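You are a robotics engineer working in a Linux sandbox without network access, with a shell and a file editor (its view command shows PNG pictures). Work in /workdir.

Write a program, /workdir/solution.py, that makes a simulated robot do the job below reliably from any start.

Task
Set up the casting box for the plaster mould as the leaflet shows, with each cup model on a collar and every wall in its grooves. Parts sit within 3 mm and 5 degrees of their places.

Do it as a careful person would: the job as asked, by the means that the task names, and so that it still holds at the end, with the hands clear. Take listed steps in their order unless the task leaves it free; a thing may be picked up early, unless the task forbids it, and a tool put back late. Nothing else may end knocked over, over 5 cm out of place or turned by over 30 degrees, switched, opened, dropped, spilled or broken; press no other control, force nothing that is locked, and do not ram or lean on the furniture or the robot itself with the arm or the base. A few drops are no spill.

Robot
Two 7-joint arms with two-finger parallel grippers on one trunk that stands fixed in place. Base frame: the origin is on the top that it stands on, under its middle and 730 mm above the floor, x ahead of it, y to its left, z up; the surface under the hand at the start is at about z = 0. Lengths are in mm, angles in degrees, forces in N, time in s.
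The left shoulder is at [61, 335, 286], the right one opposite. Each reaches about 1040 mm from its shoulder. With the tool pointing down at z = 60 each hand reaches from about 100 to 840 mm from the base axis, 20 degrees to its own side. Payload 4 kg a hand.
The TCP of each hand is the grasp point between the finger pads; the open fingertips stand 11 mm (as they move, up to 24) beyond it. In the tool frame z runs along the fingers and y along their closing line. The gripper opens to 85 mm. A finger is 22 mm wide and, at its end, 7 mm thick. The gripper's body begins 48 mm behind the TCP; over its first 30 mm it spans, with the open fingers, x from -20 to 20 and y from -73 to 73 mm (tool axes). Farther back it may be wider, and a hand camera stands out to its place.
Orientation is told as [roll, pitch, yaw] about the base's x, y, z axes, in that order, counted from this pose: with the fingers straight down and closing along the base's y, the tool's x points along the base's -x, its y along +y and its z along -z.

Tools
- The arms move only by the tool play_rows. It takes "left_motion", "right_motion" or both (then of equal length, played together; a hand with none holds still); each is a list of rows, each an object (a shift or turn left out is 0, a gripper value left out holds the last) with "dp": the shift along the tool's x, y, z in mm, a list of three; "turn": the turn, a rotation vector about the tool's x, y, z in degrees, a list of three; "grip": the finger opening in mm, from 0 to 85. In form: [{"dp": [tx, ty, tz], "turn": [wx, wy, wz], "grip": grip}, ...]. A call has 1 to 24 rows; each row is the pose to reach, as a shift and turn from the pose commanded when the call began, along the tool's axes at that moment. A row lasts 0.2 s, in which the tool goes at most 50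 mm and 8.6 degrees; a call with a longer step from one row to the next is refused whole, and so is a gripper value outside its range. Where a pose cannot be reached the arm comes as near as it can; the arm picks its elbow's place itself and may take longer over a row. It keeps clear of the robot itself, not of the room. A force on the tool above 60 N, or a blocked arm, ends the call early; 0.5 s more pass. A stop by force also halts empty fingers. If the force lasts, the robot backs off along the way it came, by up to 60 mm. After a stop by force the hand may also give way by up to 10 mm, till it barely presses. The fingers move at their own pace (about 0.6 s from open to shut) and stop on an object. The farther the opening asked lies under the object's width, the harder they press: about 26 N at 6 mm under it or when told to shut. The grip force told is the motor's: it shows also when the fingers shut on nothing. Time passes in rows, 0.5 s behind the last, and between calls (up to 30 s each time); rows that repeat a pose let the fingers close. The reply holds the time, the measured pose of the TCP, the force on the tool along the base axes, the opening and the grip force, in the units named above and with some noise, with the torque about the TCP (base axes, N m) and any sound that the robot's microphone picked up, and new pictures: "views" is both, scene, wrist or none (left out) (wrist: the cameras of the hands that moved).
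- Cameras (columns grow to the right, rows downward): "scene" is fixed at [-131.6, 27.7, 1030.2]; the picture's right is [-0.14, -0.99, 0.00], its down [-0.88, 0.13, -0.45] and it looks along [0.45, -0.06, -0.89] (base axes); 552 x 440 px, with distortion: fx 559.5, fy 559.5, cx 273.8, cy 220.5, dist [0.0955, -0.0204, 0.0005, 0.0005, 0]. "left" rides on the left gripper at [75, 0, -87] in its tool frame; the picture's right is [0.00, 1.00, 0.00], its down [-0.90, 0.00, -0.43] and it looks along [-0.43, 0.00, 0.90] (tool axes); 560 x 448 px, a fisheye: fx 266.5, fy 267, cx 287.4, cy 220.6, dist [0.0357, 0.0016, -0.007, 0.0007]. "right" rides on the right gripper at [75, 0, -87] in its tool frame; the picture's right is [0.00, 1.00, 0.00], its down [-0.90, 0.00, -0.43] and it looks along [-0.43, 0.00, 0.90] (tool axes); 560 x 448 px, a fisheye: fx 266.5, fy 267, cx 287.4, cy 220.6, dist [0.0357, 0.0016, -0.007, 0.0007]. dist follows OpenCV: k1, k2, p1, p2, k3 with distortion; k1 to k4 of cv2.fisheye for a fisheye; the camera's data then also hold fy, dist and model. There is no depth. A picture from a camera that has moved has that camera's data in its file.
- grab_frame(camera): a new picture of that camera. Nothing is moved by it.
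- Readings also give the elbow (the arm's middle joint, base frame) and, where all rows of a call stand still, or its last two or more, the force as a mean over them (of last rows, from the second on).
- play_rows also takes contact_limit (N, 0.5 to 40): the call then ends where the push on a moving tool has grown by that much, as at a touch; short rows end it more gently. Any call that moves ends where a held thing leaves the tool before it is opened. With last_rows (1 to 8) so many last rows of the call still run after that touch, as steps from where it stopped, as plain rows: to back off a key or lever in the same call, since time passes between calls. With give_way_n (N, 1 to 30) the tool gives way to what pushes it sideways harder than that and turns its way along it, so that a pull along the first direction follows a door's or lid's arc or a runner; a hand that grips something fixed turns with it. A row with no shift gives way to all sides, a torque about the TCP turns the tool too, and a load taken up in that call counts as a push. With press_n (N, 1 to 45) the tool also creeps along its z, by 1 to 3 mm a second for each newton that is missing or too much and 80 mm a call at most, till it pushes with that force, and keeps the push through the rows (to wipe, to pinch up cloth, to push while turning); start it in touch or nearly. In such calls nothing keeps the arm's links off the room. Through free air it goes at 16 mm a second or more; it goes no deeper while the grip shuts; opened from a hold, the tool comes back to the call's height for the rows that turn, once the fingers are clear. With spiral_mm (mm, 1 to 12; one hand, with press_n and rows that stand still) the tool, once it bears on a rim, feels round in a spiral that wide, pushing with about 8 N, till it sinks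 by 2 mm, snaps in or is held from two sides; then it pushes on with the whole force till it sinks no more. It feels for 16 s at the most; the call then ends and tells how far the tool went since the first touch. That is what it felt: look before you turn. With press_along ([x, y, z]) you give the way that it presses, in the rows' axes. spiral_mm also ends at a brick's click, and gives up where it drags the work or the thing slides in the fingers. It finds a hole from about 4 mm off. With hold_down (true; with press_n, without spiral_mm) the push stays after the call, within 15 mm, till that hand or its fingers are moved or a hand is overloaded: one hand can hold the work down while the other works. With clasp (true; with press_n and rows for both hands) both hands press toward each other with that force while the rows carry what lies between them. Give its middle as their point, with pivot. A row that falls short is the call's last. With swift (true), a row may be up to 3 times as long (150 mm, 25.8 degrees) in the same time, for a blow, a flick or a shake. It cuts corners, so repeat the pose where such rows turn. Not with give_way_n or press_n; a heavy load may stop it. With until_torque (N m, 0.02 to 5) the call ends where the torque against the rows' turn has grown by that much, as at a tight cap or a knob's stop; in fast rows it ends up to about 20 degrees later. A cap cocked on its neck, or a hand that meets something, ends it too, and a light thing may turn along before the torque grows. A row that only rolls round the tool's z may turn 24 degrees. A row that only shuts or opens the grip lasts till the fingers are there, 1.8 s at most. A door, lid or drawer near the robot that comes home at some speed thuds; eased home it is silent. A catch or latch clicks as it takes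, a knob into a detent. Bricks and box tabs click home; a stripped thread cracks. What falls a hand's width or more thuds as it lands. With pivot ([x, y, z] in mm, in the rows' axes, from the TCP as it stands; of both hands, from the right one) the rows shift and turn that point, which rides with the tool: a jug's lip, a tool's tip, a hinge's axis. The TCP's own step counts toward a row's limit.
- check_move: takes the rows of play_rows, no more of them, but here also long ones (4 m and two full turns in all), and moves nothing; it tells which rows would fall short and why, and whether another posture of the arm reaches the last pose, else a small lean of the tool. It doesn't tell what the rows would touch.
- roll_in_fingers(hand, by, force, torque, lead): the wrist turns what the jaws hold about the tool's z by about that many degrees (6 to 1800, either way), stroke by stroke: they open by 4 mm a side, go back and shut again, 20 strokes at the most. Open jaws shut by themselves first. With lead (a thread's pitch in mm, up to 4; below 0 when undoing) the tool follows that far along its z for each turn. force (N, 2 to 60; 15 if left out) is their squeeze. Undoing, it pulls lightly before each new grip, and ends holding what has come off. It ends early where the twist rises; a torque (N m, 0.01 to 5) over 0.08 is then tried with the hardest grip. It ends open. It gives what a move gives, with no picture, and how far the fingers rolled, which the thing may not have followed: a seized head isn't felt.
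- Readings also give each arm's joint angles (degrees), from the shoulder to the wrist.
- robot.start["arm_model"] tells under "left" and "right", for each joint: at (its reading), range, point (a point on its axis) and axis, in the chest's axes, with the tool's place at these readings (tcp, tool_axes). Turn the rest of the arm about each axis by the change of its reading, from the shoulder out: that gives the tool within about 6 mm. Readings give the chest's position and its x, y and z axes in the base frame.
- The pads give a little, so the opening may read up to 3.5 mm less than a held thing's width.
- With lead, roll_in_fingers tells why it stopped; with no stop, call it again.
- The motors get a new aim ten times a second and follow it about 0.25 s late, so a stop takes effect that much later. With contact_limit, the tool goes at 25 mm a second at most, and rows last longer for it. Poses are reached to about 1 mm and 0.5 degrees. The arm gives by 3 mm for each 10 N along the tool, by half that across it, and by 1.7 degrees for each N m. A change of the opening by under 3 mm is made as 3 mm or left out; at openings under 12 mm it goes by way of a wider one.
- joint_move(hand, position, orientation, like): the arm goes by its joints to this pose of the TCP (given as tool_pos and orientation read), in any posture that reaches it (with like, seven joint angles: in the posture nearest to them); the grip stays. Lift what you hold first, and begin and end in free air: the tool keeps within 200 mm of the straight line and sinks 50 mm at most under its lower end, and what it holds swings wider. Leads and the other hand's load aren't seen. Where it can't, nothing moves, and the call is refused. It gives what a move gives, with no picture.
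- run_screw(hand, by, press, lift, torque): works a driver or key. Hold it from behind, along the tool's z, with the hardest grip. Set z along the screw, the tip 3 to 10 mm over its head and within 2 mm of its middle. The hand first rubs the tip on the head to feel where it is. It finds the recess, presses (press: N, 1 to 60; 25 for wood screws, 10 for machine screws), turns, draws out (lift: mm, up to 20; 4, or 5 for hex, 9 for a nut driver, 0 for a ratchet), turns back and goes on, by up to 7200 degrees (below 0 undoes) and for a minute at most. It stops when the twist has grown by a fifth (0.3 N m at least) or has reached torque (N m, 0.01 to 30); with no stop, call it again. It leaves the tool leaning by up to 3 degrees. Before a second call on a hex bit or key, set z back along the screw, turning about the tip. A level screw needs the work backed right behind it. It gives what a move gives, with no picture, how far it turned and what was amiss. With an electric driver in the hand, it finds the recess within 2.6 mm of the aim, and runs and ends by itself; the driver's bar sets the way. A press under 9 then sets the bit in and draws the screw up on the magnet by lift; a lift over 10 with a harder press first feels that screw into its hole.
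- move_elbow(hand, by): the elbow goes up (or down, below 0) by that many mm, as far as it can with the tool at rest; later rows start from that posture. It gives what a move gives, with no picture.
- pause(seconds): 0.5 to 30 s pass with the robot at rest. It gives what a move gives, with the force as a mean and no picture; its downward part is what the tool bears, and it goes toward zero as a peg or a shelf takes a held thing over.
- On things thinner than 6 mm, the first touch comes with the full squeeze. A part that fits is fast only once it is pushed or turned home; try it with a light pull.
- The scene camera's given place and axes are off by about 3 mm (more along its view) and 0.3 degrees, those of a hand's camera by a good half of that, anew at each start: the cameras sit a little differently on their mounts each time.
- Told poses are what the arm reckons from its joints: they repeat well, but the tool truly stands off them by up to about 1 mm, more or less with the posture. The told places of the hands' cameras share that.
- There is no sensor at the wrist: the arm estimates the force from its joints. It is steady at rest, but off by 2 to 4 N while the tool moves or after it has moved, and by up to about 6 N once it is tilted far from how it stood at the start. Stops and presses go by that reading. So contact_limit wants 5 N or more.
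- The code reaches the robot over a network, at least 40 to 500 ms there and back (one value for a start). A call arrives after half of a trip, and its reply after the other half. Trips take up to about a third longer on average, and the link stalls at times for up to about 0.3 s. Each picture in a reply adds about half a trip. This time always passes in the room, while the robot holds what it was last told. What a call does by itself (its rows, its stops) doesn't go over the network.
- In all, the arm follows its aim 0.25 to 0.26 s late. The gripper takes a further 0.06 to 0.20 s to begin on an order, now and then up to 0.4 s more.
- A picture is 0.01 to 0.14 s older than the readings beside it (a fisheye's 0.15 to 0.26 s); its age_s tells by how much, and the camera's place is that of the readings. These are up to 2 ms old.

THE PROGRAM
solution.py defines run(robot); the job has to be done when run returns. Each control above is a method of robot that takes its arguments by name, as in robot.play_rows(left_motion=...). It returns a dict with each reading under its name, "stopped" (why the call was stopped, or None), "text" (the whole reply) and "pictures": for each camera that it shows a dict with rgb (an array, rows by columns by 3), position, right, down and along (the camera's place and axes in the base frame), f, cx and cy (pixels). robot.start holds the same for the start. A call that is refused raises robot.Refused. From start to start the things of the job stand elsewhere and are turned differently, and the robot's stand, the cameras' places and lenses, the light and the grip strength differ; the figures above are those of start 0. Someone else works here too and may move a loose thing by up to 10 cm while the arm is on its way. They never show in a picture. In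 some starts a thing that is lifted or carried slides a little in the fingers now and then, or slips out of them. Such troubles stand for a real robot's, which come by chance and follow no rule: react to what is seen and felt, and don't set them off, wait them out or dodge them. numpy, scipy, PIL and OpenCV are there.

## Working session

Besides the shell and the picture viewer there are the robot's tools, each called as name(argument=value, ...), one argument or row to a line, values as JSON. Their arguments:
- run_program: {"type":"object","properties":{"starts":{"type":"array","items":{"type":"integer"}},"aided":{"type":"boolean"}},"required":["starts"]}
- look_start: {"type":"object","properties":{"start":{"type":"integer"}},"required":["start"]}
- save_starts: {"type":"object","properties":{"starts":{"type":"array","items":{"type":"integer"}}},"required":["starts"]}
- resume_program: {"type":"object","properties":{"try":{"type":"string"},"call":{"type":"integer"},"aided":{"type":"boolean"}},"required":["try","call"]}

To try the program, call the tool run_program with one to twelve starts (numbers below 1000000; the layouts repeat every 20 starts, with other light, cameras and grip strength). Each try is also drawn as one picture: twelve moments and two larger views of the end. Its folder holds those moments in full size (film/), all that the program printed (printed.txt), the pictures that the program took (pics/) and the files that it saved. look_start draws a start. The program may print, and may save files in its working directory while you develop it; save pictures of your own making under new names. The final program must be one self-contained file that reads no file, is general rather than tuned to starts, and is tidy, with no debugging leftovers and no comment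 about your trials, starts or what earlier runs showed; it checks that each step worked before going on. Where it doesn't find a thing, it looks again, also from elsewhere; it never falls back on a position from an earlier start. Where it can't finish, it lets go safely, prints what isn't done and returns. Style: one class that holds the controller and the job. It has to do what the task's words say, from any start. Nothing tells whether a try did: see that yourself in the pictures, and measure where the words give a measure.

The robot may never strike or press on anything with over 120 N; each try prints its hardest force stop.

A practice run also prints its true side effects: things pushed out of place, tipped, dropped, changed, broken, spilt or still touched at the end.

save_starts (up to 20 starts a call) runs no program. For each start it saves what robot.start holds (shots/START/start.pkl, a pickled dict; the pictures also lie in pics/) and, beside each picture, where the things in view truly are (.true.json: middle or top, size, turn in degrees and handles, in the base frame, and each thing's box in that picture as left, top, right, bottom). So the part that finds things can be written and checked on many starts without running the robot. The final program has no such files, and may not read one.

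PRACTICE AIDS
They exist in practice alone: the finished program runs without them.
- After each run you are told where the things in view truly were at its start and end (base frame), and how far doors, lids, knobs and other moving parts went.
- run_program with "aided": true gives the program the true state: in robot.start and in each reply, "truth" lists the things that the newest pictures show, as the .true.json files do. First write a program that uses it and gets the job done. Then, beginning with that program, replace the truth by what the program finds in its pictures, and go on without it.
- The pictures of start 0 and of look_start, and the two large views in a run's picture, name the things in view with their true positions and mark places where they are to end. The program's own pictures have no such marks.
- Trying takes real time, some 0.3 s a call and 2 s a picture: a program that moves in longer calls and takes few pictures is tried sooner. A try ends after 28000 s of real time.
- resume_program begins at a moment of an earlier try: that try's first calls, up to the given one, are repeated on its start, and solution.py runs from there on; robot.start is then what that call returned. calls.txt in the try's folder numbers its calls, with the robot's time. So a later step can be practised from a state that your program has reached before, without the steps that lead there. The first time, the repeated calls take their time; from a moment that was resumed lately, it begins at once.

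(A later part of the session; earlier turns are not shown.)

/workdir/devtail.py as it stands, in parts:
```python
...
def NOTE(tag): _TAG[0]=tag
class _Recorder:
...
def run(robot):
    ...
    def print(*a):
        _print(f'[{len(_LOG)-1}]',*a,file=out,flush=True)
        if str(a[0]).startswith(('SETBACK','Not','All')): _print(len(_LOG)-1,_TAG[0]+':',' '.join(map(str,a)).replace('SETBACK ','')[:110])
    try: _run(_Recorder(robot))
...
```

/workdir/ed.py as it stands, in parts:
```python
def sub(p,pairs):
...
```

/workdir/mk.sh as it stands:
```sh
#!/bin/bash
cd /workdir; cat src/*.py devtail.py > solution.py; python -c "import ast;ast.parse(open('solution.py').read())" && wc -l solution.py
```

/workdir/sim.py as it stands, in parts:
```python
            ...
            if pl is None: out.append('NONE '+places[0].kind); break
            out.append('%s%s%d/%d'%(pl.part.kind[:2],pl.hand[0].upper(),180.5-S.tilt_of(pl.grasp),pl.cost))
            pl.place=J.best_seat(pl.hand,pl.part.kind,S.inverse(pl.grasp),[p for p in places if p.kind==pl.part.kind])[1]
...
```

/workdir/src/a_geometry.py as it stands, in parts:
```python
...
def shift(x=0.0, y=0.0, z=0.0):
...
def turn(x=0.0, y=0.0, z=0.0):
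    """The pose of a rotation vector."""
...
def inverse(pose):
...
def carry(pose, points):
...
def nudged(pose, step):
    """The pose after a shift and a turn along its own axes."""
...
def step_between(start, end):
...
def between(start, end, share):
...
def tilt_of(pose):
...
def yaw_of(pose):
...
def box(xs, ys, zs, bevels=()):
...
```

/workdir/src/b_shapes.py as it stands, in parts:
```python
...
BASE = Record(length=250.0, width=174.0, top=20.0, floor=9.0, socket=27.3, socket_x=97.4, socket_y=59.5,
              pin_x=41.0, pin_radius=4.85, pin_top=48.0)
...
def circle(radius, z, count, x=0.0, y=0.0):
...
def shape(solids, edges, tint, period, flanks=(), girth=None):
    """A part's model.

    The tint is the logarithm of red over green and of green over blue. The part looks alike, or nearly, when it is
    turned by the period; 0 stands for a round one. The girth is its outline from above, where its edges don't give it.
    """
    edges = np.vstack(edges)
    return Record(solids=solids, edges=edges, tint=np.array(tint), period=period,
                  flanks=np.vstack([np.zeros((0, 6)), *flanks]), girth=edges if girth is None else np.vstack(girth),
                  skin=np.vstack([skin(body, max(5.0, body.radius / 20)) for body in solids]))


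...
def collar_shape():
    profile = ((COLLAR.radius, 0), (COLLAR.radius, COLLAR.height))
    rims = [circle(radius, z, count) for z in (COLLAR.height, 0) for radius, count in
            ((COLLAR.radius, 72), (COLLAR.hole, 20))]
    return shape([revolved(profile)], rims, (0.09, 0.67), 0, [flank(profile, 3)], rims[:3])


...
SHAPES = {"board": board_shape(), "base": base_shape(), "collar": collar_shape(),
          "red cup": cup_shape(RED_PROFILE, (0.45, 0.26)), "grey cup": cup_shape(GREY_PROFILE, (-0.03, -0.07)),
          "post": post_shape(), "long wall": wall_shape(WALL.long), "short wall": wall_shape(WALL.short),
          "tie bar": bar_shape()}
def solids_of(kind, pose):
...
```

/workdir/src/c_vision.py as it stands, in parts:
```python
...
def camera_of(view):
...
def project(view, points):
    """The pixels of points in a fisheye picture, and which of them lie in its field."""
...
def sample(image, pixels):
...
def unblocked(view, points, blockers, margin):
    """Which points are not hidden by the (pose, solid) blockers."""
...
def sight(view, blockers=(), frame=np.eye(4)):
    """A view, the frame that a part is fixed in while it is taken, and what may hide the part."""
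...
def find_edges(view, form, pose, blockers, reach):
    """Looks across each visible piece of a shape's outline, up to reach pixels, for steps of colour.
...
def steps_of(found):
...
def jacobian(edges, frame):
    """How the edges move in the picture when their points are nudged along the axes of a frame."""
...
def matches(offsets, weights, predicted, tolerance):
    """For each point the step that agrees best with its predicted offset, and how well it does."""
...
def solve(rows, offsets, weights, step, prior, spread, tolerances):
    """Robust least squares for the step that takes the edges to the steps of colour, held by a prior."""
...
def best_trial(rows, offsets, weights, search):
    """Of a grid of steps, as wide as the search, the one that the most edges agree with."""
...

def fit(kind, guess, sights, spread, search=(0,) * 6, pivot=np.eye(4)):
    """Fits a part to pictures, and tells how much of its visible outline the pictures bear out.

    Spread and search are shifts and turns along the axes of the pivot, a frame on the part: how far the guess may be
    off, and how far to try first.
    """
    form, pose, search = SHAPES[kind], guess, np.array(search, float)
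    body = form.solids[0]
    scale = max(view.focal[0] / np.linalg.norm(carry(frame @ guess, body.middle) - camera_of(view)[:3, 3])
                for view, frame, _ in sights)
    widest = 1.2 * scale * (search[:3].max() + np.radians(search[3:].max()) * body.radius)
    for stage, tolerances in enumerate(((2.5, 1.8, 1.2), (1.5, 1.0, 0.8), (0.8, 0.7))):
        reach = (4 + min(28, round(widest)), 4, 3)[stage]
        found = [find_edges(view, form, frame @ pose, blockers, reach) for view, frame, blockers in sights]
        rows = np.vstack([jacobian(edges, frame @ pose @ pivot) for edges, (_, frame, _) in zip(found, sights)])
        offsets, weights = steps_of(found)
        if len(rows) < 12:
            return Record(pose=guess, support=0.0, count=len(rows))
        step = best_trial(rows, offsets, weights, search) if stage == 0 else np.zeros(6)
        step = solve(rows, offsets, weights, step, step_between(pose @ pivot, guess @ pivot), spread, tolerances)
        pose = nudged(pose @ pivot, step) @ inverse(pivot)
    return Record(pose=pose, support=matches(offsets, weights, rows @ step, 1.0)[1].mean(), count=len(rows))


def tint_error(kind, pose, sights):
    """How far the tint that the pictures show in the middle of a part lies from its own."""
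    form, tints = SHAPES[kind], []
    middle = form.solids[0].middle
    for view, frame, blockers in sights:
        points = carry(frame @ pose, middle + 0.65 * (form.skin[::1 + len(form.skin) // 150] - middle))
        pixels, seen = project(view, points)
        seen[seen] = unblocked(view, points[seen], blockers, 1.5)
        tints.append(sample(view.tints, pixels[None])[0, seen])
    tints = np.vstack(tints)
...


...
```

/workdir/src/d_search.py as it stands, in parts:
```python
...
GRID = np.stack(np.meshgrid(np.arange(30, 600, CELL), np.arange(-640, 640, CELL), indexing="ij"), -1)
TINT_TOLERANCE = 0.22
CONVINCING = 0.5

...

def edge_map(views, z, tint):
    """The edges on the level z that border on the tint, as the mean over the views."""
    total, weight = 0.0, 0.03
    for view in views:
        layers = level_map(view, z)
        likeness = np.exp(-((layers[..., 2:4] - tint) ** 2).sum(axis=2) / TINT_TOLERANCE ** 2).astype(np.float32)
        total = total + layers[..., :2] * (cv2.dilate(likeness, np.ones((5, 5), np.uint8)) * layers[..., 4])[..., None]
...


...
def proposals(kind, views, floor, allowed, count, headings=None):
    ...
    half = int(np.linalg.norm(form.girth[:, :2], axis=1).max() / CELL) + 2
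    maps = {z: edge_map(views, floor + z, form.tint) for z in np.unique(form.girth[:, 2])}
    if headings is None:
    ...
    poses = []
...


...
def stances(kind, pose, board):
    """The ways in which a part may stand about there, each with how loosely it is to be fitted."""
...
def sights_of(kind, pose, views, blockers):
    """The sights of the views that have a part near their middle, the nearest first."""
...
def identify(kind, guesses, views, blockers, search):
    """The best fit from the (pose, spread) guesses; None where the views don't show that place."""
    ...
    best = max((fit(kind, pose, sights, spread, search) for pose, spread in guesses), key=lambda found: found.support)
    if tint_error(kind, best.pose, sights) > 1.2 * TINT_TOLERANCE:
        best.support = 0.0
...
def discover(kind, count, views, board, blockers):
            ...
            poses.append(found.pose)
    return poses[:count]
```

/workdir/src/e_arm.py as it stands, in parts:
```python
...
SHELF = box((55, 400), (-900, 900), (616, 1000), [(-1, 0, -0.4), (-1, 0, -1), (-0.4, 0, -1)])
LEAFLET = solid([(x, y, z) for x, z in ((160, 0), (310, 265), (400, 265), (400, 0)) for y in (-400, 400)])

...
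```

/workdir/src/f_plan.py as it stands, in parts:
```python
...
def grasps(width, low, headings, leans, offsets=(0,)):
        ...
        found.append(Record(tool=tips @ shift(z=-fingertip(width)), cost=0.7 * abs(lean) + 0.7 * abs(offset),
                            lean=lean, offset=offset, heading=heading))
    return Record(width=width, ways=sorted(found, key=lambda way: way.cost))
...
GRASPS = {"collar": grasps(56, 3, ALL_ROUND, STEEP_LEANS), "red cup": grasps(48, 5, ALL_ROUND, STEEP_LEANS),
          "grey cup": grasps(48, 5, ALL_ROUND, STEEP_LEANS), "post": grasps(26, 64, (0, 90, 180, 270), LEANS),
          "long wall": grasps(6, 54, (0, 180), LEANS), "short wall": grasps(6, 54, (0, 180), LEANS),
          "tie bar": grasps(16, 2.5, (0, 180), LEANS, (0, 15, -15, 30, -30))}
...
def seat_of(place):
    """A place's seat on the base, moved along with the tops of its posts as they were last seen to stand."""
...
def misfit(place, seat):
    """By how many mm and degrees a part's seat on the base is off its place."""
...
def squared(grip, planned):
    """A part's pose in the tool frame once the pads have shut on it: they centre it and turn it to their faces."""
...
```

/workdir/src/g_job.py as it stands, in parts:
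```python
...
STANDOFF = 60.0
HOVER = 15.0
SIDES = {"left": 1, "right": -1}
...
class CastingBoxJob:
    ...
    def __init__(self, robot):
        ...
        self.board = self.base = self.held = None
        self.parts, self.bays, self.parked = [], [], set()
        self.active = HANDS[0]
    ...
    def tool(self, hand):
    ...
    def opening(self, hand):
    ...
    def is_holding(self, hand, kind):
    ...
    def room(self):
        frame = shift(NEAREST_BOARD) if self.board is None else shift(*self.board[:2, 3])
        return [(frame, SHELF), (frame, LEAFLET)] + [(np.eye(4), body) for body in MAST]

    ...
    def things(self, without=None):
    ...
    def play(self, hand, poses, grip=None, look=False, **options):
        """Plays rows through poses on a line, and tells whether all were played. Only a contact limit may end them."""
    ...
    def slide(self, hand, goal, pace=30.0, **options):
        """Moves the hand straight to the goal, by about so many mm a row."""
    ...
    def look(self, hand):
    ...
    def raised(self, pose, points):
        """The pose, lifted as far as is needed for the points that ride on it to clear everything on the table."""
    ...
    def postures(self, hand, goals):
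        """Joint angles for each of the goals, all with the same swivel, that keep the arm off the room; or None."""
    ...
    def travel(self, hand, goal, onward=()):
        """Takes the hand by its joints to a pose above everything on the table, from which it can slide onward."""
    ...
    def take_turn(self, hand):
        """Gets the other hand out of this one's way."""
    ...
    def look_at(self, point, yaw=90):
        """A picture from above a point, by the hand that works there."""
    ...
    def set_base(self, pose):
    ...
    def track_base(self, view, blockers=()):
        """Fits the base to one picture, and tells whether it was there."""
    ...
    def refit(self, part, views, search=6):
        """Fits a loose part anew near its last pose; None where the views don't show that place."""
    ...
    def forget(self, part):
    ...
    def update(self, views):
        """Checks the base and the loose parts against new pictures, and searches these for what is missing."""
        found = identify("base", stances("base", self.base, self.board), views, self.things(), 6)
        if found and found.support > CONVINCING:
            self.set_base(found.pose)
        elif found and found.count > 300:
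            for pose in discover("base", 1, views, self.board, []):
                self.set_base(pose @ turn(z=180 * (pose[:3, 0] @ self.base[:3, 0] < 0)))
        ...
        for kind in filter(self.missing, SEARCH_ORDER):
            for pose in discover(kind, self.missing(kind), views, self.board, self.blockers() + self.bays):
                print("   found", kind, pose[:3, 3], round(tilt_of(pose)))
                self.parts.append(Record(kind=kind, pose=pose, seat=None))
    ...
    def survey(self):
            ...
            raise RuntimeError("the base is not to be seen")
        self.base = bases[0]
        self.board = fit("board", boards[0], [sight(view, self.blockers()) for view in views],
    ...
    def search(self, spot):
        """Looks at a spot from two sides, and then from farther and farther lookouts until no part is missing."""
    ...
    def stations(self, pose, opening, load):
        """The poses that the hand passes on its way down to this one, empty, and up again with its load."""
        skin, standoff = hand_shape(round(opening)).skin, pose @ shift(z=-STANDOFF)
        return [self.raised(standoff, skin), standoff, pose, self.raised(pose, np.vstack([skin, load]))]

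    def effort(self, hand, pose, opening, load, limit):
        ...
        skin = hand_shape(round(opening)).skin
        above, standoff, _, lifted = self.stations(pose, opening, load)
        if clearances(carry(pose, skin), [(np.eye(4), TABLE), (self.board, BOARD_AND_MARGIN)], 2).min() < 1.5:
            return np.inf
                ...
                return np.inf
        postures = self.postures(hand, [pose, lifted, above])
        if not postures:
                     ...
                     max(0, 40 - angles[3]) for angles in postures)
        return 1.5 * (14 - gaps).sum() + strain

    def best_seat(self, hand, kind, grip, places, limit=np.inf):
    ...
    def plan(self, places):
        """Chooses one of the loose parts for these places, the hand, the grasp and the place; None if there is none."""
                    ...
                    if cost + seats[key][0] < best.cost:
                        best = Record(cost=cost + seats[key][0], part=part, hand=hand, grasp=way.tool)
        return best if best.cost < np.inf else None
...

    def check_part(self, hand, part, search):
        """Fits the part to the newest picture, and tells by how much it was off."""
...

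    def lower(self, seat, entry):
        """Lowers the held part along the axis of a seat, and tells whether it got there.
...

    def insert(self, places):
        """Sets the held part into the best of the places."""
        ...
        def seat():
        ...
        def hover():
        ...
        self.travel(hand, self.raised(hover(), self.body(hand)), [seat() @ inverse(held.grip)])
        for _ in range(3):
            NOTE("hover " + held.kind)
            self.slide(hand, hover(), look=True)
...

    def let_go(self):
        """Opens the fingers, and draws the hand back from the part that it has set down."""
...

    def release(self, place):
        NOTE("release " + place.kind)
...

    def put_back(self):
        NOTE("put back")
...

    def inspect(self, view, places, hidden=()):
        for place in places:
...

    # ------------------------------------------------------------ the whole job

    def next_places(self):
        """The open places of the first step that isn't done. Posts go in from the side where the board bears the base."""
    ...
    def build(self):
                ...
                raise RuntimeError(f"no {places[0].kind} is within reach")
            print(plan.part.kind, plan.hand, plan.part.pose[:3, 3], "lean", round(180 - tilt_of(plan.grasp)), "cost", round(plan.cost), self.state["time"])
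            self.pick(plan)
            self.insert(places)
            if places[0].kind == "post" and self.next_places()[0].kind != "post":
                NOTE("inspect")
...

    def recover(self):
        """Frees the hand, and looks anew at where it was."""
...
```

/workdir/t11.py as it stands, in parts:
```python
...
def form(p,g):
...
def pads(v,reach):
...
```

View /workdir/view/a.png

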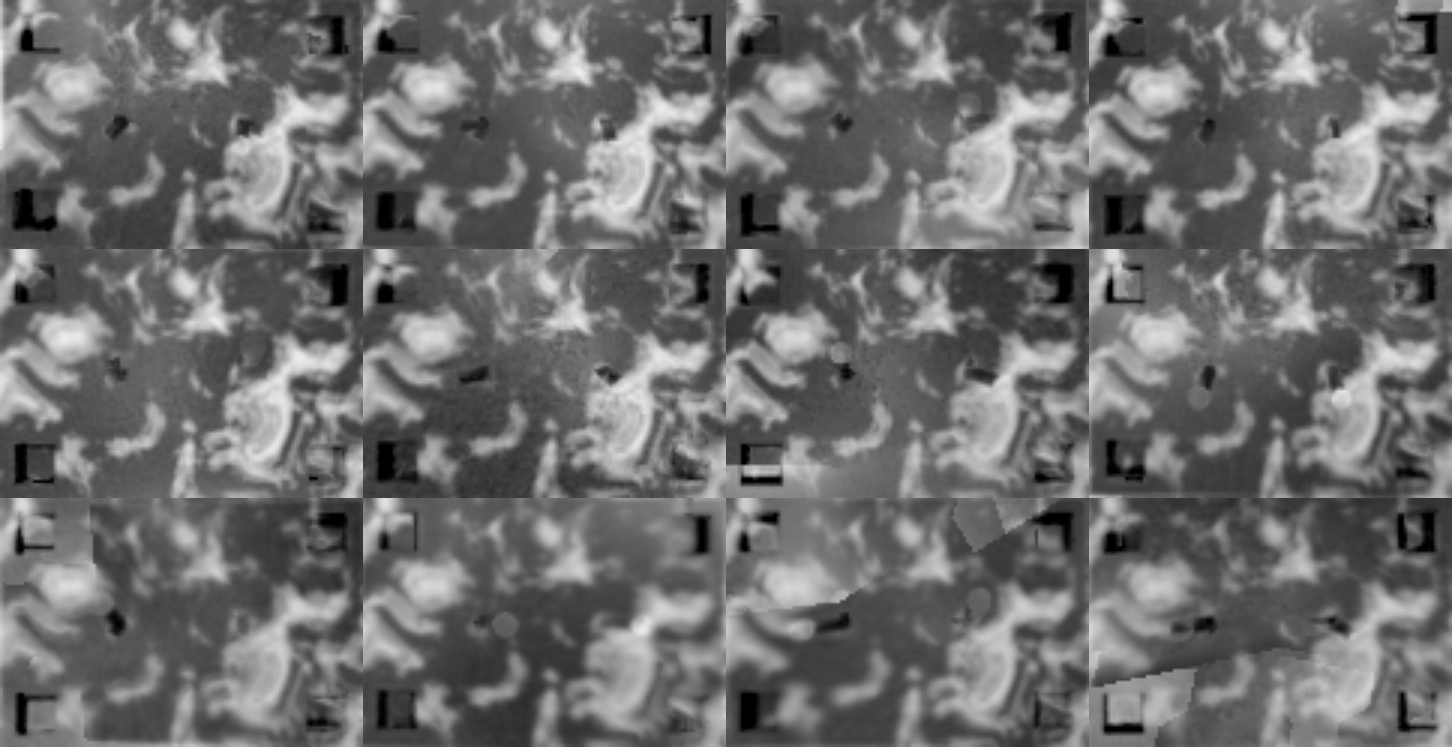

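```bash
cd /workdir && python - <<'E'
from ed import sub
sub('b_shapes.py',[("(0.09, 0.67)","(0.11, 0.75)"),
("tint=np.array(tint), period=period,","tint=np.array(tint), leeway=0.21 + 0.2 * np.hypot(*tint), period=period,")])
sub('c_vision.py',[(('def fit(kind','def tint_error'),'''def descend(form, guess, sights, spread, search, pivot):
    """Takes a guess to the best of the trial steps, and from there to the nearest edges in the pictures."""
    pose, body = guess, form.solids[0]
    scale = max(view.focal[0] / np.linalg.norm(carry(frame @ guess, body.middle) - camera_of(view)[:3, 3])
                for view, frame, _ in sights)
    widest = 1.2 * scale * (search[:3].max() + np.radians(search[3:].max()) * body.radius)
    for stage, tolerances in enumerate(((2.5, 1.8, 1.2), (1.5, 1.0, 0.8), (0.8, 0.7))):
        reach = (4 + min(28, round(widest)), 4, 3)[stage]
        found = [find_edges(view, form, frame @ pose, blockers, reach) for view, frame, blockers in sights]
        rows = np.vstack([jacobian(edges, frame @ pose @ pivot) for edges, (_, frame, _) in zip(found, sights)])
        offsets, weights = steps_of(found)
        if len(rows) < 12:
            return Record(pose=guess, support=0.0, count=len(rows))
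        step = best_trial(rows, offsets, weights, search) if stage == 0 else np.zeros(6)
        step = solve(rows, offsets, weights, step, step_between(pose @ pivot, guess @ pivot), spread, tolerances)
        pose = nudged(pose @ pivot, step) @ inverse(pivot)
    return Record(pose=pose, support=matches(offsets, weights, rows @ step, 1.0)[1].mean(), count=len(rows))


def fit(kind, guess, sights, spread, search, pivot=np.eye(4)):
    """Fits a part to pictures, and tells how much of its visible outline the pictures bear out.

    Spread and search are shifts and turns along the axes of the pivot, a frame on the part: how far the guess may be
    off, and how far to try. A fit close to the guess wins unless a farther one is clearly better.
    """
    near, far = (descend(SHAPES[kind], guess, sights, spread, wide * np.array(search, float), pivot) for wide in (0, 1))
    return far if far.support > near.support + 0.03 else near


''')])
sub('d_search.py',[("TINT_TOLERANCE = 0.22\n",""),("def edge_map(views, z, tint):","def edge_map(views, z, form):"),("border on the tint","border on a shape's tint"),
("((layers[..., 2:4] - tint) ** 2).sum(axis=2) / TINT_TOLERANCE ** 2","((layers[..., 2:4] - form.tint) ** 2).sum(axis=2) / form.leeway ** 2"),
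("floor + z, form.tint)","floor + z, form)"),("1.2 * TINT_TOLERANCE","1.25 * SHAPES[kind].leeway"),
("    return poses[:count]",'''    return poses[:count]


def stained_end_first(base, views):
    """The base's ends differ by their plaster stains alone; its x is taken to point to the more stained pin."""
    rings = [np.vstack([circle(radius, BASE.top, 40, side * BASE.pin_x)[:, :3] for radius in (16, 22, 28)])
             for side in (-1, 1)]
    points = carry(base, np.vstack(rings))
    paleness = np.ones(len(points))
    for view, _, blockers in sights_of("base", base, views, []):
        pixels, seen = project(view, points)
        seen &= unblocked(view, points, blockers, 2)
        paleness[seen] = np.minimum(paleness, sample(view.tints, pixels[None])[0, :, 0])[seen]
    rear, front = np.minimum(paleness, 0).reshape(2, -1).mean(axis=1)
    print("   stains", rear, front)
    return base if front > rear else base @ turn(z=180)'''),
])
sub('e_arm.py',[("LEAFLET = ","BRACKETS = [box((55, 400), ys, (592, 1000), [(-1, 0, -1)]) for ys in ((-900, -420), (420, 900))]\nLEAFLET = ")])
sub('f_plan.py',[("lean=lean, offset=offset, heading=heading))","lean=lean, offset=offset, heading=heading, pads=turn(z=heading) @ shift(offset, 0, low + 8)))")])
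sub('g_job.py',[
("[(frame, SHELF), (frame, LEAFLET)] +","[(frame, body) for body in (SHELF, *BRACKETS, LEAFLET)] +"),
("self.parts, self.bays, self.parked = [], [], set()","self.parts, self.bays, self.tried, self.parked = [], [], [], set()"),
("self.blockers() + self.bays):\n                print",'self.blockers() + self.bays * ("wall" not in kind)):\n                print'),
("self.base = bases[0]","self.base = stained_end_first(bases[0], views)"),
('''        found = identify("base", stances("base", self.base, self.board), views, self.things(), 6)
        if found and found.support > CONVINCING:
            self.set_base(found.pose)
        elif found and found.count > 300:
''','''        found = identify("base", stances("base", self.base, self.board), views, self.things(), 3)
        if found and found.support < CONVINCING + 0.1 and found.count > 200:
'''),
("        return [self.raised(standoff, skin), standoff, pose, self.raised(pose, np.vstack([skin, load]))]",
 "        above, lifted = self.raised(standoff, skin), self.raised(pose, np.vstack([skin, load]))\n        return [above, pose, lifted, standoff, between(standoff, above, 0.5), between(pose, lifted, 0.5)]"),
("        above, standoff, _, lifted = self.stations(pose, opening, load)\n","        stations = self.stations(pose, opening, load)\n        lifted, standoff = stations[2:4]\n"),
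("self.postures(hand, [pose, lifted, above])","self.postures(hand, stations)"),
("        return 1.5 * (14 - gaps).sum() + strain\n",'''        repeats = sum(hand == other and (np.abs(step_between(pose, tried)) < 20).all() for other, tried in self.tried)
        return 1.5 * (14 - gaps).sum() + strain + 15 * repeats
'''),
("hand=hand, grasp=way.tool)","hand=hand, way=way)"),
(('    def check_part(','    def lower('),'''    def check_surroundings(self, view, spot):
        """Makes sure that the loose parts round a spot still stand where they did."""
        for part in self.parts:
            if part.seat is None and np.linalg.norm(part.pose[:3, 3] - spot) < 220:
                found = self.refit(part, [view], 3)
                if found and found.count > 60 and found.support < CONVINCING - 0.1:
                    print("   other", part.kind, part.pose[:3, 3], round(found.support, 2), found.count)
                    raise RuntimeError(f"a {part.kind} is not where it was")

    def check_part(self, hand, part, search):
        """Fits the part to the newest picture, and makes sure that it hasn't moved."""
        found = self.refit(part, [self.view(hand)], search)
        print("   part", *([step_between(part.pose, found.pose), round(found.support, 2), found.count] if found else []))
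        if not found or found.support < CONVINCING - 0.1:
            raise RuntimeError(f"the {part.kind} is not where it was")
        if not SHAPES[part.kind].period:
            found.pose = found.pose @ turn(z=yaw_of(inverse(found.pose) @ part.pose))
        step, part.pose = step_between(part.pose, found.pose), found.pose
        if np.linalg.norm(step[:3]) > 5 or np.linalg.norm(step[3:]) > 8:
            raise RuntimeError(f"the {part.kind} has moved")

    def pick(self, plan):
        hand, part, grasp, width = plan.hand, plan.part, plan.way.tool, GRASPS[plan.part.kind].width
        NOTE("approach " + part.kind)
        self.take_turn(hand)
        self.tried.append((hand, part.pose @ grasp))
        above, *onward = self.stations(part.pose @ grasp, width + 16, carry(inverse(grasp), SHAPES[part.kind].skin))
        self.travel(hand, above, onward)
        self.check_surroundings(self.look(hand), part.pose[:3, 3])
        self.slide(hand, part.pose @ grasp @ shift(z=-STANDOFF), grip=width + 16, look=True)
        self.check_part(hand, part, 8)
        self.slide(hand, part.pose @ grasp @ shift(z=5 - STANDOFF), 3)
        if not self.slide(hand, part.pose @ grasp, 5, contact_limit=10, look=True):
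            raise RuntimeError(f"the fingers met something at the {part.kind}")
        self.check_part(hand, part, 4)
        if np.linalg.norm(step_between(self.tool(hand), part.pose @ grasp)[:3]) > 1.5:
            self.slide(hand, part.pose @ grasp, 3)
        grip = inverse(self.tool(hand)) @ part.pose
        NOTE("grip " + part.kind)
        self.slide(hand, self.aims[hand], grip=width - 12)
        print("   grip", step_between(inverse(grasp), grip), self.opening(hand))
        if not self.is_holding(hand, part.kind):
            raise RuntimeError(f"the fingers missed the {part.kind}")
        self.forget(part)
        self.held = Record(kind=part.kind, hand=hand, grip=squared(grip, inverse(grasp)), pads=plan.way.pads,
                           origin=part.pose)
        self.slide(hand, shift(z=25) @ self.aims[hand], 8)

    def track_held(self, view):
        """Fits the held part to the picture, since it may slide down between the pads. A wall shows too little."""
        held = self.held
        if "wall" not in held.kind:
            found = fit(held.kind, held.grip, [sight(view, self.blockers(), view.tool)], (1.5, 0.5, 4, 0.1, 0.5, 0.1),
                        (2, 0, 12, 0, 0, 0), held.pads)
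            print("   held", step_between(held.grip @ held.pads, found.pose @ held.pads), round(found.support, 2), found.count)
            if found.support > CONVINCING:
                held.grip = found.pose

'''),
(('    def lower(','    def insert('),'''    def height_over(self, seat):
        return step_between(seat, self.tool(self.held.hand) @ self.held.grip)[2]

    def lower(self, seat, entry):
        """Lowers the held part along the axis of a seat, and tells whether it got there.

        Where a chamfer pushes the hand aside, the way down goes on from there.
        """
        held, height = self.held, entry + 4
        start = seat @ shift(z=height) @ inverse(held.grip)
        self.slide(held.hand, shift(*8 * seat[:3, 2]) @ start, 3)
        self.slide(held.hand, start, 3)
        for _ in range(4):
            drops = [*np.arange(1.5, min(7.5, height), 1.5),
                     *np.linspace(min(7.5, height), height + 1.5, int(min(17, height / 2.5)) + 2)]
            before = step_between(seat, self.tool(held.hand) @ held.grip)
            free = self.play(held.hand, [shift(*-drop * seat[:3, 2]) @ start for drop in drops], contact_limit=8)
            print("   lower", before, step_between(seat, self.tool(held.hand) @ held.grip), free, self.state[f"{held.hand}_wrist_force"])
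            if not 2.0 < self.height_over(seat) < min(height, entry) - 1.0:
                break
            start, height = self.tool(held.hand), self.height_over(seat)
        if self.height_over(seat) > 2.0:
            self.track_held(self.look(held.hand))
        return self.height_over(seat) < (UNSEEN_SLIDE if "wall" in held.kind else 2.5)

'''),
("HOVER = 15.0","HOVER = 18.0\nUNSEEN_SLIDE = 25.0"),
(('        for _ in range(3):\n            NOTE("hover','    def let_go'),'''        for aside in (0, 0, 1.3, -1.3):
            NOTE("hover " + held.kind)
            self.slide(hand, hover(), look=True)
            view = self.view(hand)
            self.track_held(view)
            hidden = solids_of(held.kind, view.tool @ held.grip)
            if not self.track_base(view, hidden):
                raise RuntimeError("the base is not where it was")
            self.inspect([(view, self.base)], place.posts, hidden)
            NOTE("lower " + held.kind)
            if self.lower(seat() @ shift(*aside * held.pads[:3, 0]), place.entry):
                return self.release(place, heading)
            climb = place.entry + HOVER - self.height_over(seat())
            self.slide(hand, shift(*climb * seat()[:3, 2]) @ self.aims[hand], 8)
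        raise RuntimeError(f"the {held.kind} doesn't go home")

'''),
(('    def release(','    def put_back'),'''    def release(self, place, heading):
        NOTE("release " + place.kind)
        hand, part = self.held.hand, self.let_go()
        place.part, part.seat = part, seat_of(place) @ turn(z=heading)
        part.pose = self.base @ part.seat
        self.slide(hand, self.aims[hand], grip=85, look=True)
        view = self.view(hand)
        if not self.track_base(view) or self.inspect([(view, self.base)], [place]):
            self.check_box()

'''),
(('    def inspect(','    # ------------------------------------------------------------ the whole'),'''    def inspect(self, looks, places, hidden=()):
        """Fits the parts in these places to (view, pose of the base) pairs; gives the places that look wrong."""
        wrong = []
        for place in places:
            part = place.part
            sights = [sight(view, self.blockers(part) + list(hidden), base) for view, base in looks]
            found = fit(part.kind, part.seat, sights, (2, 2, 1, 0.5, 0.5, 2), (2, 2, 6 * (len(looks) > 1), 0, 0, 0))
            print("   seat", part.kind, step_between(place.seat, found.pose), round(found.support, 2), found.count)
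            if found.count > 40:
                distance, angle = misfit(place, found.pose)
                if found.support > CONVINCING:
                    part.seat, part.pose = found.pose, self.base @ found.pose
                if found.support < CONVINCING or distance > 3 or angle > 5:
                    wrong.append(place)
        return wrong

    def check_box(self):
        """Looks at the box from two sides. A part that is not in its place counts as loose again."""
        NOTE("check")
        looks = []
        for yaw in (90, -90):
            view = self.look_at(self.base[:3, 3], yaw)
            if not self.track_base(view):
                raise RuntimeError("the base is not where it was")
            looks.append((view, self.base))
        for place in self.inspect(looks, [place for place in self.places if place.part]):
            print("WRONG", place.kind)

'''),
(('            if places[0].kind == "post" and self.next','    def recover'),'''            if not any(place in self.next_places() for place in self.places if place.kind == plan.part.kind):
                self.check_box()

'''),
("180 - tilt_of(plan.grasp)","plan.way.lean"),
])
sub('g_job.py',[("            if not any(place in self.next_places() for place in self.places if place.kind == plan.part.kind):\n",
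"            if all(place.part for step in self.steps if step[0].kind == places[0].kind for place in step):\n")])
s=open('sim.py').read().replace("pl.grasp","pl.way.tool"); open('sim.py','w').write(s)
s=open('devtail.py').read().replace("'SETBACK','Not'","'SETBACK','WRONG','Not'"); open('devtail.py','w').write(s)
E
sed -n '/def build/,/def recover/p' src/g_job.py; (python sim.py 0 1 2 3 4 5 6 7 8 9 > /tmp/a.txt 2>&1 &  python sim.py 10 11 12 13 14 15 16 17 18 19 > /tmp/b.txt 2>&1; wait); cat /tmp/a.txt /tmp/b.txt
```

```text
    def build(self):
        if self.base is None:
            self.survey()
        while places := self.next_places():
            plan = self.plan(places)
            if plan is None:
                raise RuntimeError(f"no {places[0].kind} is within reach")
            print(plan.part.kind, plan.hand, plan.part.pose[:3, 3], "lean", round(plan.way.lean), "cost", round(plan.cost), self.state["time"])
            self.pick(plan)
            self.insert(places)
            if all(place.part for step in self.steps if step[0].kind == places[0].kind for place in step):
                self.check_box()

    def recover(self):
0 coR15/41 coR35/51 grR0/19 reR15/29 poR0/9 poR0/10 poR0/9 poR0/10 loL0/9 loL0/9 shL0/10 shL15/24 tiL0/18 tiR0/26 27
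1 coR15/33 coR15/69 grR0/18 reR35/44 poR0/9 poR0/9 poR0/13 poR0/13 loL0/9 loL0/9 shL0/10 shL15/24 tiR0/18 tiL0/18 19
2 coR0/23 coR35/46 grR0/24 reR25/36 poR0/10 poR0/9 poR0/9 poR0/9 loL0/9 loL0/9 shL0/12 shL25/36 tiR0/18 tiL25/35 21
3 coR0/21 coR35/69 grR0/22 reR35/50 poR0/14 poR0/14 poR15/25 poR15/19 loL0/9 loL0/9 shL0/14 shL15/22 tiR0/18 tiL0/18 29
4 coR15/35 coR35/47 grR0/18 reR15/36 poR0/9 poR0/9 poR0/13 poR0/13 loL0/9 loL0/9 shL0/13 shL25/38 tiL0/18 tiR0/24 19
5 coR0/31 coR45/58 grR0/18 reR35/44 poR0/9 poR0/9 poR0/9 poR0/9 loL0/9 loL0/9 shL0/12 shL25/36 tiL0/18 tiR0/28 20
6 coR0/25 coR25/41 grR15/29 reR45/73 poR0/9 poR0/10 poR0/17 poR0/21 loL0/9 loL0/10 shL15/27 shL35/66 tiR0/18 tiL0/22 27
7 coR15/35 coR25/42 grR0/18 reR15/29 poR0/9 poR0/9 poR0/9 poR0/13 loL0/9 loL0/9 shL0/10 shL15/24 tiL0/18 tiR0/21 28
8 coR15/33 coR0/33 grR0/18 reR25/43 poR0/9 poR0/9 poR0/10 poR0/13 loL0/9 loL0/9 shL0/12 shL25/36 tiR0/18 tiL0/18 18
9 coR15/35 coR25/41 grR0/23 reR35/44 poR0/9 poR0/9 poR0/9 poR0/13 loL0/9 loL0/9 shL0/12 shL25/36 tiR0/18 tiL0/18 22
10 coR0/21 coR25/39 grR0/22 reR35/44 poR0/9 poR0/9 poR0/9 poR0/9 loL0/9 loL0/9 shL0/12 shL25/36 tiR0/18 tiL0/18 19
11 coR15/32 coR45/54 grR0/18 reR35/51 poR0/9 poR0/9 poR0/9 poR0/13 loL0/9 loL0/10 shL0/12 shL25/36 tiL15/49 tiR35/113 31
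12 coR15/33 coR25/41 grR0/19 reR35/44 poR0/9 poR0/9 poR0/17 poR0/21 loL0/9 loL0/9 shL0/13 shL25/36 tiL25/35 tiR35/91 26
13 coR0/26 coR15/32 grR0/26 reR25/42 poR0/9 poR0/9 poR0/9 poR0/9 loL0/9 loL0/9 shL0/12 shL25/36 tiL0/18 tiR0/24 20
14 coR0/21 coR15/36 reR15/29 grR0/43 poR0/9 poR0/9 poR0/9 poR0/9 loL0/9 loL0/9 shL0/10 shL15/24 tiL0/18 tiL0/18 15
15 coR0/29 coR35/46 grR0/22 reR55/100 poR0/9 poR0/10 poR0/17 poR0/21 loL0/9 loL0/12 shL15/27 shL35/66 tiL0/18 tiR0/18 20
16 coR15/38 coR15/38 grR0/22 reR15/29 poR0/9 poR0/9 poR15/23 poR0/9 loL0/9 loL0/9 shL0/9 shL0/16 tiL0/18 tiR0/18 33
17 coR15/41 coR25/44 grR0/19 reR45/55 poR0/9 poR0/9 poR0/9 poR0/9 loL0/9 loL0/9 shL0/11 shL15/27 tiL0/18 tiR15/50 29
18 coR15/38 coR35/53 grR0/18 reR0/25 poR0/9 poR0/9 poR0/17 poR0/21 loL0/9 loL0/9 shL0/13 shL25/38 tiR0/18 tiL0/18 24
19 coR15/35 coR35/53 grR0/28 reR25/44 poR0/9 poR0/9 poR0/9 poR0/9 loL0/9 loL0/10 shL0/12 shL25/36 tiL25/35 tiR35/83 21
```

```bash
cd /workdir && ./mk.sh
```

```text
1405 solution.py
```

run_program(
  starts=[3,26,31,35,37,21],
)

```text
start 3: the program ran to its end; ended at 822 s after 314 calls; force stops 0; side effects: none; picture: runs/015_start3/film.png
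truly, at the start (base frame, mm): casting base middle [211.0, -79.0, 36.0], turned 58.0 degrees; model collar middle [383.0, -474.0, 19.0], turned 157.0 degrees; cup model middle [138.0, -440.0, 32.0], turned -85.0 degrees; model collar middle [233.0, -382.0, 19.0], turned 93.0 degrees; cup model middle [301.0, -463.0, 32.0], turned -90.0 degrees; corner post middle [300.0, -288.0, 68.0], turned -98.0 degrees; corner post middle [300.0, -373.0, 68.0], turned -93.0 degrees; corner post middle [385.0, -288.0, 68.0], turned 2.0 degrees; corner post middle [385.0, -373.0, 68.0], turned 7.0 degrees; long wall middle [384.0, 197.0, 66.0], turned -90.0 degrees; long wall middle [324.0, 197.0, 66.0], turned -90.0 degrees; short wall middle [264.0, 197.0, 66.0], turned -90.0 degrees; short wall middle [204.0, 197.0, 66.0], turned -90.0 degrees; tie bar middle [414.0, 18.0, 19.0], turned -92.0 degrees; tie bar middle [415.0, -162.0, 19.0], turned -88.0 degrees; mould board middle [310.0, -93.0, 6.0], turned -90.0 degrees
truly, at the end (base frame, mm): casting base middle [211.0, -79.0, 36.0], turned 58.0 degrees; model collar middle [232.0, -44.0, 39.0], turned 22.0 degrees; cup model middle [189.0, -114.0, 72.0], turned 3.0 degrees; model collar middle [189.0, -114.0, 39.0], turned -71.0 degrees; cup model middle [233.0, -44.0, 66.0], turned -2.0 degrees; corner post middle [313.0, -28.0, 77.0], turned 148.0 degrees; corner post middle [211.0, 36.0, 77.0], turned -122.0 degrees; corner post middle [210.0, -194.0, 77.0], turned 58.0 degrees; corner post middle [107.0, -131.0, 77.0], turned -32.0 degrees; long wall middle [159.0, -48.0, 74.0], turned -122.0 degrees; long wall middle [262.0, -111.0, 74.0], turned -122.0 degrees; short wall middle [262.0, 4.0, 74.0], turned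 -32.0 degrees; short wall middle [158.0, -162.0, 74.0], turned -31.0 degrees; tie bar middle [264.0, 5.0, 124.0], turned -32.0 degrees; tie bar middle [157.0, -164.0, 124.0], turned -32.0 degrees; blue t-shirt middle [278.0, -676.0, 32.0], its own corners (two of the hem, then the upper outer ends) [[199.0, -680.0, 1.0], [271.0, -672.0, 1.0], [328.0, -774.0, 1.0], [224.0, -599.0, 1.0]], the middle of its top edge [362.0, -698.0, 5.0], 20% lying open
51 carry collar: the collar has slipped out of the fingers
61 approach collar: the collar is not where it was
274 check: WRONG post
real 510 cpu 70 calls 315 pics 105

start 26: the program ran to its end; ended at 887 s after 339 calls; force stops 0; side effects: none; picture: runs/015_start26/film.png
truly, at the start (base frame, mm): casting base middle [217.0, 59.0, 36.0], turned -79.0 degrees; model collar middle [394.0, -306.0, 19.0], turned 61.0 degrees; cup model middle [127.0, -247.0, 26.0], turned 90.0 degrees; model collar middle [218.0, -336.0, 19.0], turned 177.0 degrees; cup model middle [300.0, -305.0, 32.0], turned -90.0 degrees; corner post middle [300.0, -130.0, 68.0], turned -98.0 degrees; corner post middle [300.0, -215.0, 68.0], turned -93.0 degrees; corner post middle [385.0, -130.0, 68.0], turned 2.0 degrees; corner post middle [385.0, -215.0, 68.0], turned 7.0 degrees; long wall middle [385.0, 355.0, 66.0], turned -90.0 degrees; long wall middle [325.0, 355.0, 66.0], turned -90.0 degrees; short wall middle [265.0, 355.0, 66.0], turned -90.0 degrees; short wall middle [205.0, 355.0, 66.0], turned -90.0 degrees; tie bar middle [375.0, 155.0, 19.0], turned -73.0 degrees; tie bar middle [415.0, -5.0, 19.0], turned -88.0 degrees; mould board middle [310.0, 65.0, 6.0], turned -90.0 degrees
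truly, at the end (base frame, mm): casting base middle [217.0, 59.0, 36.0], turned -79.0 degrees; model collar middle [225.0, 19.0, 39.0], turned -107.0 degrees; cup model middle [210.0, 99.0, 72.0], turned 116.0 degrees; model collar middle [209.0, 99.0, 39.0], turned 98.0 degrees; cup model middle [225.0, 19.0, 66.0], turned -19.0 degrees; corner post middle [296.0, -25.0, 77.0], turned 101.0 degrees; corner post middle [256.0, 167.0, 77.0], turned -169.0 degrees; corner post middle [177.0, -49.0, 77.0], turned 11.0 degrees; corner post middle [139.0, 143.0, 77.0], turned -79.0 degrees; long wall middle [277.0, 70.0, 74.0], turned -78.0 degrees; long wall middle [158.0, 47.0, 74.0], turned -78.0 degrees; short wall middle [238.0, -37.0, 74.0], turned -169.0 degrees; short wall middle [197.0, 155.0, 74.0], turned -168.0 degrees; tie bar middle [237.0, -39.0, 124.0], turned 12.0 degrees; tie bar middle [198.0, 156.0, 124.0], turned 12.0 degrees; blue t-shirt middle [278.0, -526.0, 32.0], its own corners (two of the hem, then the upper outer ends) [[199.0, -530.0, 1.0], [271.0, -522.0, 1.0], [327.0, -624.0, 1.0], [223.0, -449.0, 1.0]], the middle of its top edge [362.0, -548.0, 5.0], 20% lying open
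251 hover short wall: the base is not where it was
273 carry short wall: the short wall has slipped out of the fingers
real 549 cpu 62 calls 340 pics 109

start 31: the program ran to its end; ended at 1083 s after 386 calls; force stops 0; side effects: mould tie is still touched; picture: runs/015_start31/film.png
truly, at the start (base frame, mm): casting base middle [341.0, 12.0, 36.0], turned -90.0 degrees; model collar middle [245.0, -178.0, 19.0], turned 149.0 degrees; cup model middle [281.0, -294.0, 38.0], turned -164.0 degrees; model collar middle [183.0, -277.0, 13.0], turned 120.0 degrees; cup model middle [376.0, -356.0, 32.0], turned -19.0 degrees; corner post middle [350.0, -180.0, 68.0], turned -98.0 degrees; corner post middle [350.0, -265.0, 68.0], turned -93.0 degrees; corner post middle [435.0, -180.0, 68.0], turned 2.0 degrees; corner post middle [435.0, -265.0, 68.0], turned 7.0 degrees; long wall middle [435.0, 305.0, 66.0], turned -90.0 degrees; long wall middle [375.0, 305.0, 66.0], turned -90.0 degrees; short wall middle [315.0, 305.0, 66.0], turned -90.0 degrees; short wall middle [255.0, 305.0, 66.0], turned -90.0 degrees; tie bar middle [465.0, 125.0, 19.0], turned -92.0 degrees; tie bar middle [465.0, -55.0, 19.0], turned -88.0 degrees; wall holder middle [345.0, 305.0, 28.0], turned -90.0 degrees
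truly, at the end (base frame, mm): casting base middle [341.0, 12.0, 36.0], turned -90.0 degrees; model collar middle [341.0, 53.0, 39.0], turned 119.0 degrees; cup model middle [341.0, 54.0, 72.0], turned 63.0 degrees; model collar middle [341.0, -28.0, 39.0], turned 166.0 degrees; cup model middle [340.0, -29.0, 66.0], turned -170.0 degrees; corner post middle [281.0, 110.0, 77.0], turned -90.0 degrees; corner post middle [401.0, -86.0, 77.0], turned 90.0 degrees; corner post middle [281.0, -86.0, 77.0], turned 0.0 degrees; corner post middle [401.0, 110.0, 77.0], turned -180.0 degrees; long wall middle [401.0, 12.0, 74.0], turned 90.0 degrees; long wall middle [282.0, 12.0, 74.0], turned -90.0 degrees; short wall middle [341.0, -86.0, 74.0], turned -180.0 degrees; short wall middle [342.0, 110.0, 74.0], turned -180.0 degrees; tie bar middle [341.0, -87.0, 124.0], turned 0.0 degrees; tie bar middle [292.0, -508.0, 147.0], turned -99.0 degrees; blue t-shirt middle [328.0, -576.0, 32.0], its own corners (two of the hem, then the upper outer ends) [[249.0, -580.0, 1.0], [321.0, -572.0, 1.0], [378.0, -674.0, 1.0], [274.0, -499.0, 1.0]], the middle of its top edge [412.0, -598.0, 5.0], 20% lying open
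79 lower collar: the collar doesn't go home
161 approach post: the post has moved
317 check: the base is not where it was
347 grip tie bar: the tie bar has slipped out of the fingers
363 carry tie bar: the right hand finds no clear way
385 carry tie bar: the right hand finds no clear way
real 645 cpu 68 calls 387 pics 121

start 35: the program ran to its end; ended at 20 s after 10 calls; force stops 0; side effects: none; picture: runs/015_start35/film.png
truly, at the start (base frame, mm): casting base middle [220.0, 72.0, 36.0], turned -109.0 degrees; model collar middle [222.0, -122.0, 19.0], turned -5.0 degrees; cup model middle [144.0, -326.0, 33.0], turned -115.0 degrees; model collar middle [210.0, -220.0, 19.0], turned -90.0 degrees; cup model middle [393.0, -322.0, 32.0], turned -100.0 degrees; corner post middle [300.0, -130.0, 68.0], turned -98.0 degrees; corner post middle [300.0, -215.0, 68.0], turned -93.0 degrees; corner post middle [385.0, -130.0, 68.0], turned 2.0 degrees; corner post middle [385.0, -215.0, 68.0], turned 7.0 degrees; long wall middle [385.0, 355.0, 66.0], turned -90.0 degrees; long wall middle [325.0, 355.0, 66.0], turned -90.0 degrees; short wall middle [265.0, 355.0, 66.0], turned -90.0 degrees; short wall middle [205.0, 355.0, 66.0], turned -90.0 degrees; tie bar middle [415.0, 175.0, 19.0], turned -92.0 degrees; tie bar middle [415.0, -5.0, 19.0], turned -88.0 degrees; wall holder middle [295.0, 355.0, 28.0], turned -90.0 degrees
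truly, at the end (base frame, mm): casting base middle [220.0, 72.0, 36.0], turned -109.0 degrees; model collar middle [222.0, -122.0, 19.0], turned -5.0 degrees; cup model middle [144.0, -326.0, 33.0], turned -115.0 degrees; model collar middle [210.0, -220.0, 19.0], turned -90.0 degrees; cup model middle [393.0, -322.0, 32.0], turned -100.0 degrees; corner post middle [300.0, -130.0, 68.0], turned -98.0 degrees; corner post middle [300.0, -215.0, 68.0], turned -93.0 degrees; corner post middle [385.0, -130.0, 68.0], turned 2.0 degrees; corner post middle [385.0, -215.0, 68.0], turned 7.0 degrees; long wall middle [385.0, 355.0, 66.0], turned -90.0 degrees; long wall middle [325.0, 355.0, 66.0], turned -90.0 degrees; short wall middle [265.0, 355.0, 66.0], turned -90.0 degrees; short wall middle [205.0, 355.0, 66.0], turned -90.0 degrees; tie bar middle [415.0, 175.0, 19.0], turned -92.0 degrees; tie bar middle [415.0, -5.0, 19.0], turned -88.0 degrees; blue t-shirt middle [278.0, -526.0, 32.0], its own corners (two of the hem, then the upper outer ends) [[199.0, -530.0, 1.0], [271.0, -522.0, 1.0], [327.0, -624.0, 1.0], [223.0, -449.0, 1.0]], the middle of its top edge [362.0, -548.0, 5.0], 20% lying open
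3 survey: the right hand fell short: stopped (right hand): the arm was blocked; the commanded pose is now the measured o
4 survey: the right hand fell short: stopped in row 3 (right hand): the arm was blocked (forearm on something outside); 
5 survey: the right hand fell short: stopped in row 2 (right hand): the arm was blocked (forearm on something outside); 
6 survey: the right hand fell short: stopped in row 2 (right hand): the arm was blocked (forearm on something outside); 
7 survey: the right hand fell short: stopped in row 2 (right hand): the arm was blocked (forearm on something outside); 
8 survey: the right hand fell short: stopped in row 2 (right hand): the arm was blocked (forearm on something outside); 
FAILED 10 survey RuntimeError('the right hand fell short: stopped in row 2 (right hand): the arm was blocked; the commanded pose is now the measured one')
real 8 cpu 0 calls 11 pics 3

start 37: the program ran to its end; ended at 749 s after 292 calls; force stops 0; side effects: none; picture: runs/015_start37/film.png
truly, at the start (base frame, mm): casting base middle [310.0, 15.0, 36.0], turned 104.0 degrees; model collar middle [265.0, -201.0, 19.0], turned 88.0 degrees; cup model middle [192.0, -375.0, 33.0], turned 180.0 degrees; model collar middle [218.0, -294.0, 19.0], turned -149.0 degrees; cup model middle [371.0, -349.0, 32.0], turned -73.0 degrees; corner post middle [349.0, -194.0, 68.0], turned -98.0 degrees; corner post middle [349.0, -279.0, 68.0], turned -93.0 degrees; corner post middle [434.0, -194.0, 68.0], turned 2.0 degrees; corner post middle [434.0, -279.0, 68.0], turned 7.0 degrees; long wall middle [437.0, 291.0, 66.0], turned -90.0 degrees; long wall middle [377.0, 291.0, 66.0], turned -90.0 degrees; short wall middle [317.0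, 291.0, 66.0], turned -90.0 degrees; short wall middle [257.0, 292.0, 66.0], turned -90.0 degrees; tie bar middle [466.0, 111.0, 19.0], turned -92.0 degrees; tie bar middle [465.0, -69.0, 19.0], turned -88.0 degrees; wall holder middle [347.0, 291.0, 28.0], turned -90.0 degrees
truly, at the end (base frame, mm): casting base middle [310.0, 15.0, 36.0], turned 104.0 degrees; model collar middle [320.0, -24.0, 39.0], turned -93.0 degrees; cup model middle [320.0, -25.0, 72.0], turned -136.0 degrees; model collar middle [300.0, 56.0, 39.0], turned -165.0 degrees; cup model middle [300.0, 55.0, 66.0], turned 136.0 degrees; corner post middle [228.0, 96.0, 77.0], turned -76.0 degrees; corner post middle [392.0, -65.0, 77.0], turned 104.0 degrees; corner post middle [276.0, -94.0, 77.0], turned 14.0 degrees; corner post middle [344.0, 125.0, 77.0], turned -166.0 degrees; long wall middle [368.0, 31.0, 74.0], turned -76.0 degrees; long wall middle [252.0, 2.0, 74.0], turned -76.0 degrees; short wall middle [334.0, -80.0, 74.0], turned 14.0 degrees; tie bar middle [286.0, 113.0, 124.0], turned 14.0 degrees; tie bar middle [335.0, -82.0, 124.0], turned -166.0 degrees; blue t-shirt middle [328.0, -576.0, 32.0], its own corners (two of the hem, then the upper outer ends) [[249.0, -580.0, 1.0], [321.0, -572.0, 1.0], [378.0, -674.0, 1.0], [274.0, -499.0, 1.0]], the middle of its top edge [412.0, -598.0, 5.0], 20% lying open; wall holder middle [346.0, 291.0, 28.0], turned -90.0 degrees
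211 check: WRONG long wall
247 check: the base is not where it was
287 check: the base is not where it was
real 466 cpu 57 calls 293 pics 97

start 21: the program ran to its end; ended at 756 s after 302 calls; force stops 0; side effects: none; picture: runs/015_start21/film.png
truly, at the start (base frame, mm): casting base middle [246.0, -15.0, 35.0], turned -17.0 degrees; model collar middle [271.0, -202.0, 19.0], turned -84.0 degrees; cup model middle [175.0, -371.0, 26.0], turned -54.0 degrees; model collar middle [282.0, -292.0, 19.0], turned -150.0 degrees; cup model middle [418.0, -416.0, 32.0], turned 40.0 degrees; corner post middle [350.0, -230.0, 68.0], turned -98.0 degrees; corner post middle [350.0, -315.0, 68.0], turned -93.0 degrees; corner post middle [435.0, -230.0, 68.0], turned 2.0 degrees; corner post middle [435.0, -315.0, 68.0], turned 7.0 degrees; long wall middle [435.0, 255.0, 66.0], turned -90.0 degrees; long wall middle [375.0, 255.0, 66.0], turned -90.0 degrees; short wall middle [315.0, 255.0, 66.0], turned -90.0 degrees; short wall middle [255.0, 255.0, 66.0], turned -90.0 degrees; tie bar middle [465.0, 75.0, 19.0], turned -92.0 degrees; tie bar middle [478.0, -117.0, 19.0], turned -93.0 degrees; wall holder middle [345.0, 255.0, 28.0], turned -90.0 degrees
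truly, at the end (base frame, mm): casting base middle [245.0, -15.0, 35.0], turned -17.0 degrees; model collar middle [284.0, -27.0, 38.0], turned 109.0 degrees; cup model middle [206.0, -3.0, 69.0], turned -26.0 degrees; model collar middle [206.0, -3.0, 37.0], turned -137.0 degrees; cup model middle [284.0, -27.0, 65.0], turned 143.0 degrees; corner post middle [320.0, -101.0, 77.0], turned 73.0 degrees; corner post middle [356.0, 13.0, 77.0], turned 162.0 degrees; corner post middle [169.0, 72.0, 74.0], turned -107.0 degrees; corner post middle [133.0, -43.0, 73.0], turned -17.0 degrees; long wall middle [227.0, -72.0, 73.0], turned 163.0 degrees; long wall middle [263.0, 42.0, 73.0], turned -17.0 degrees; short wall middle [338.0, -44.0, 75.0], turned -107.0 degrees; short wall middle [152.0, 14.0, 71.0], turned 73.0 degrees; tie bar middle [339.0, -44.0, 124.0], turned -107.0 degrees; tie bar middle [148.0, 15.0, 120.0], turned 73.0 degrees; blue t-shirt middle [328.0, -626.0, 32.0], its own corners (two of the hem, then the upper outer ends) [[249.0, -630.0, 1.0], [321.0, -622.0, 1.0], [378.0, -724.0, 1.0], [274.0, -549.0, 1.0]], the middle of its top edge [412.0, -648.0, 5.0], 20% lying open
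238 carry short wall: the short wall has slipped out of the fingers
real 500 cpu 57 calls 303 pics 102
```

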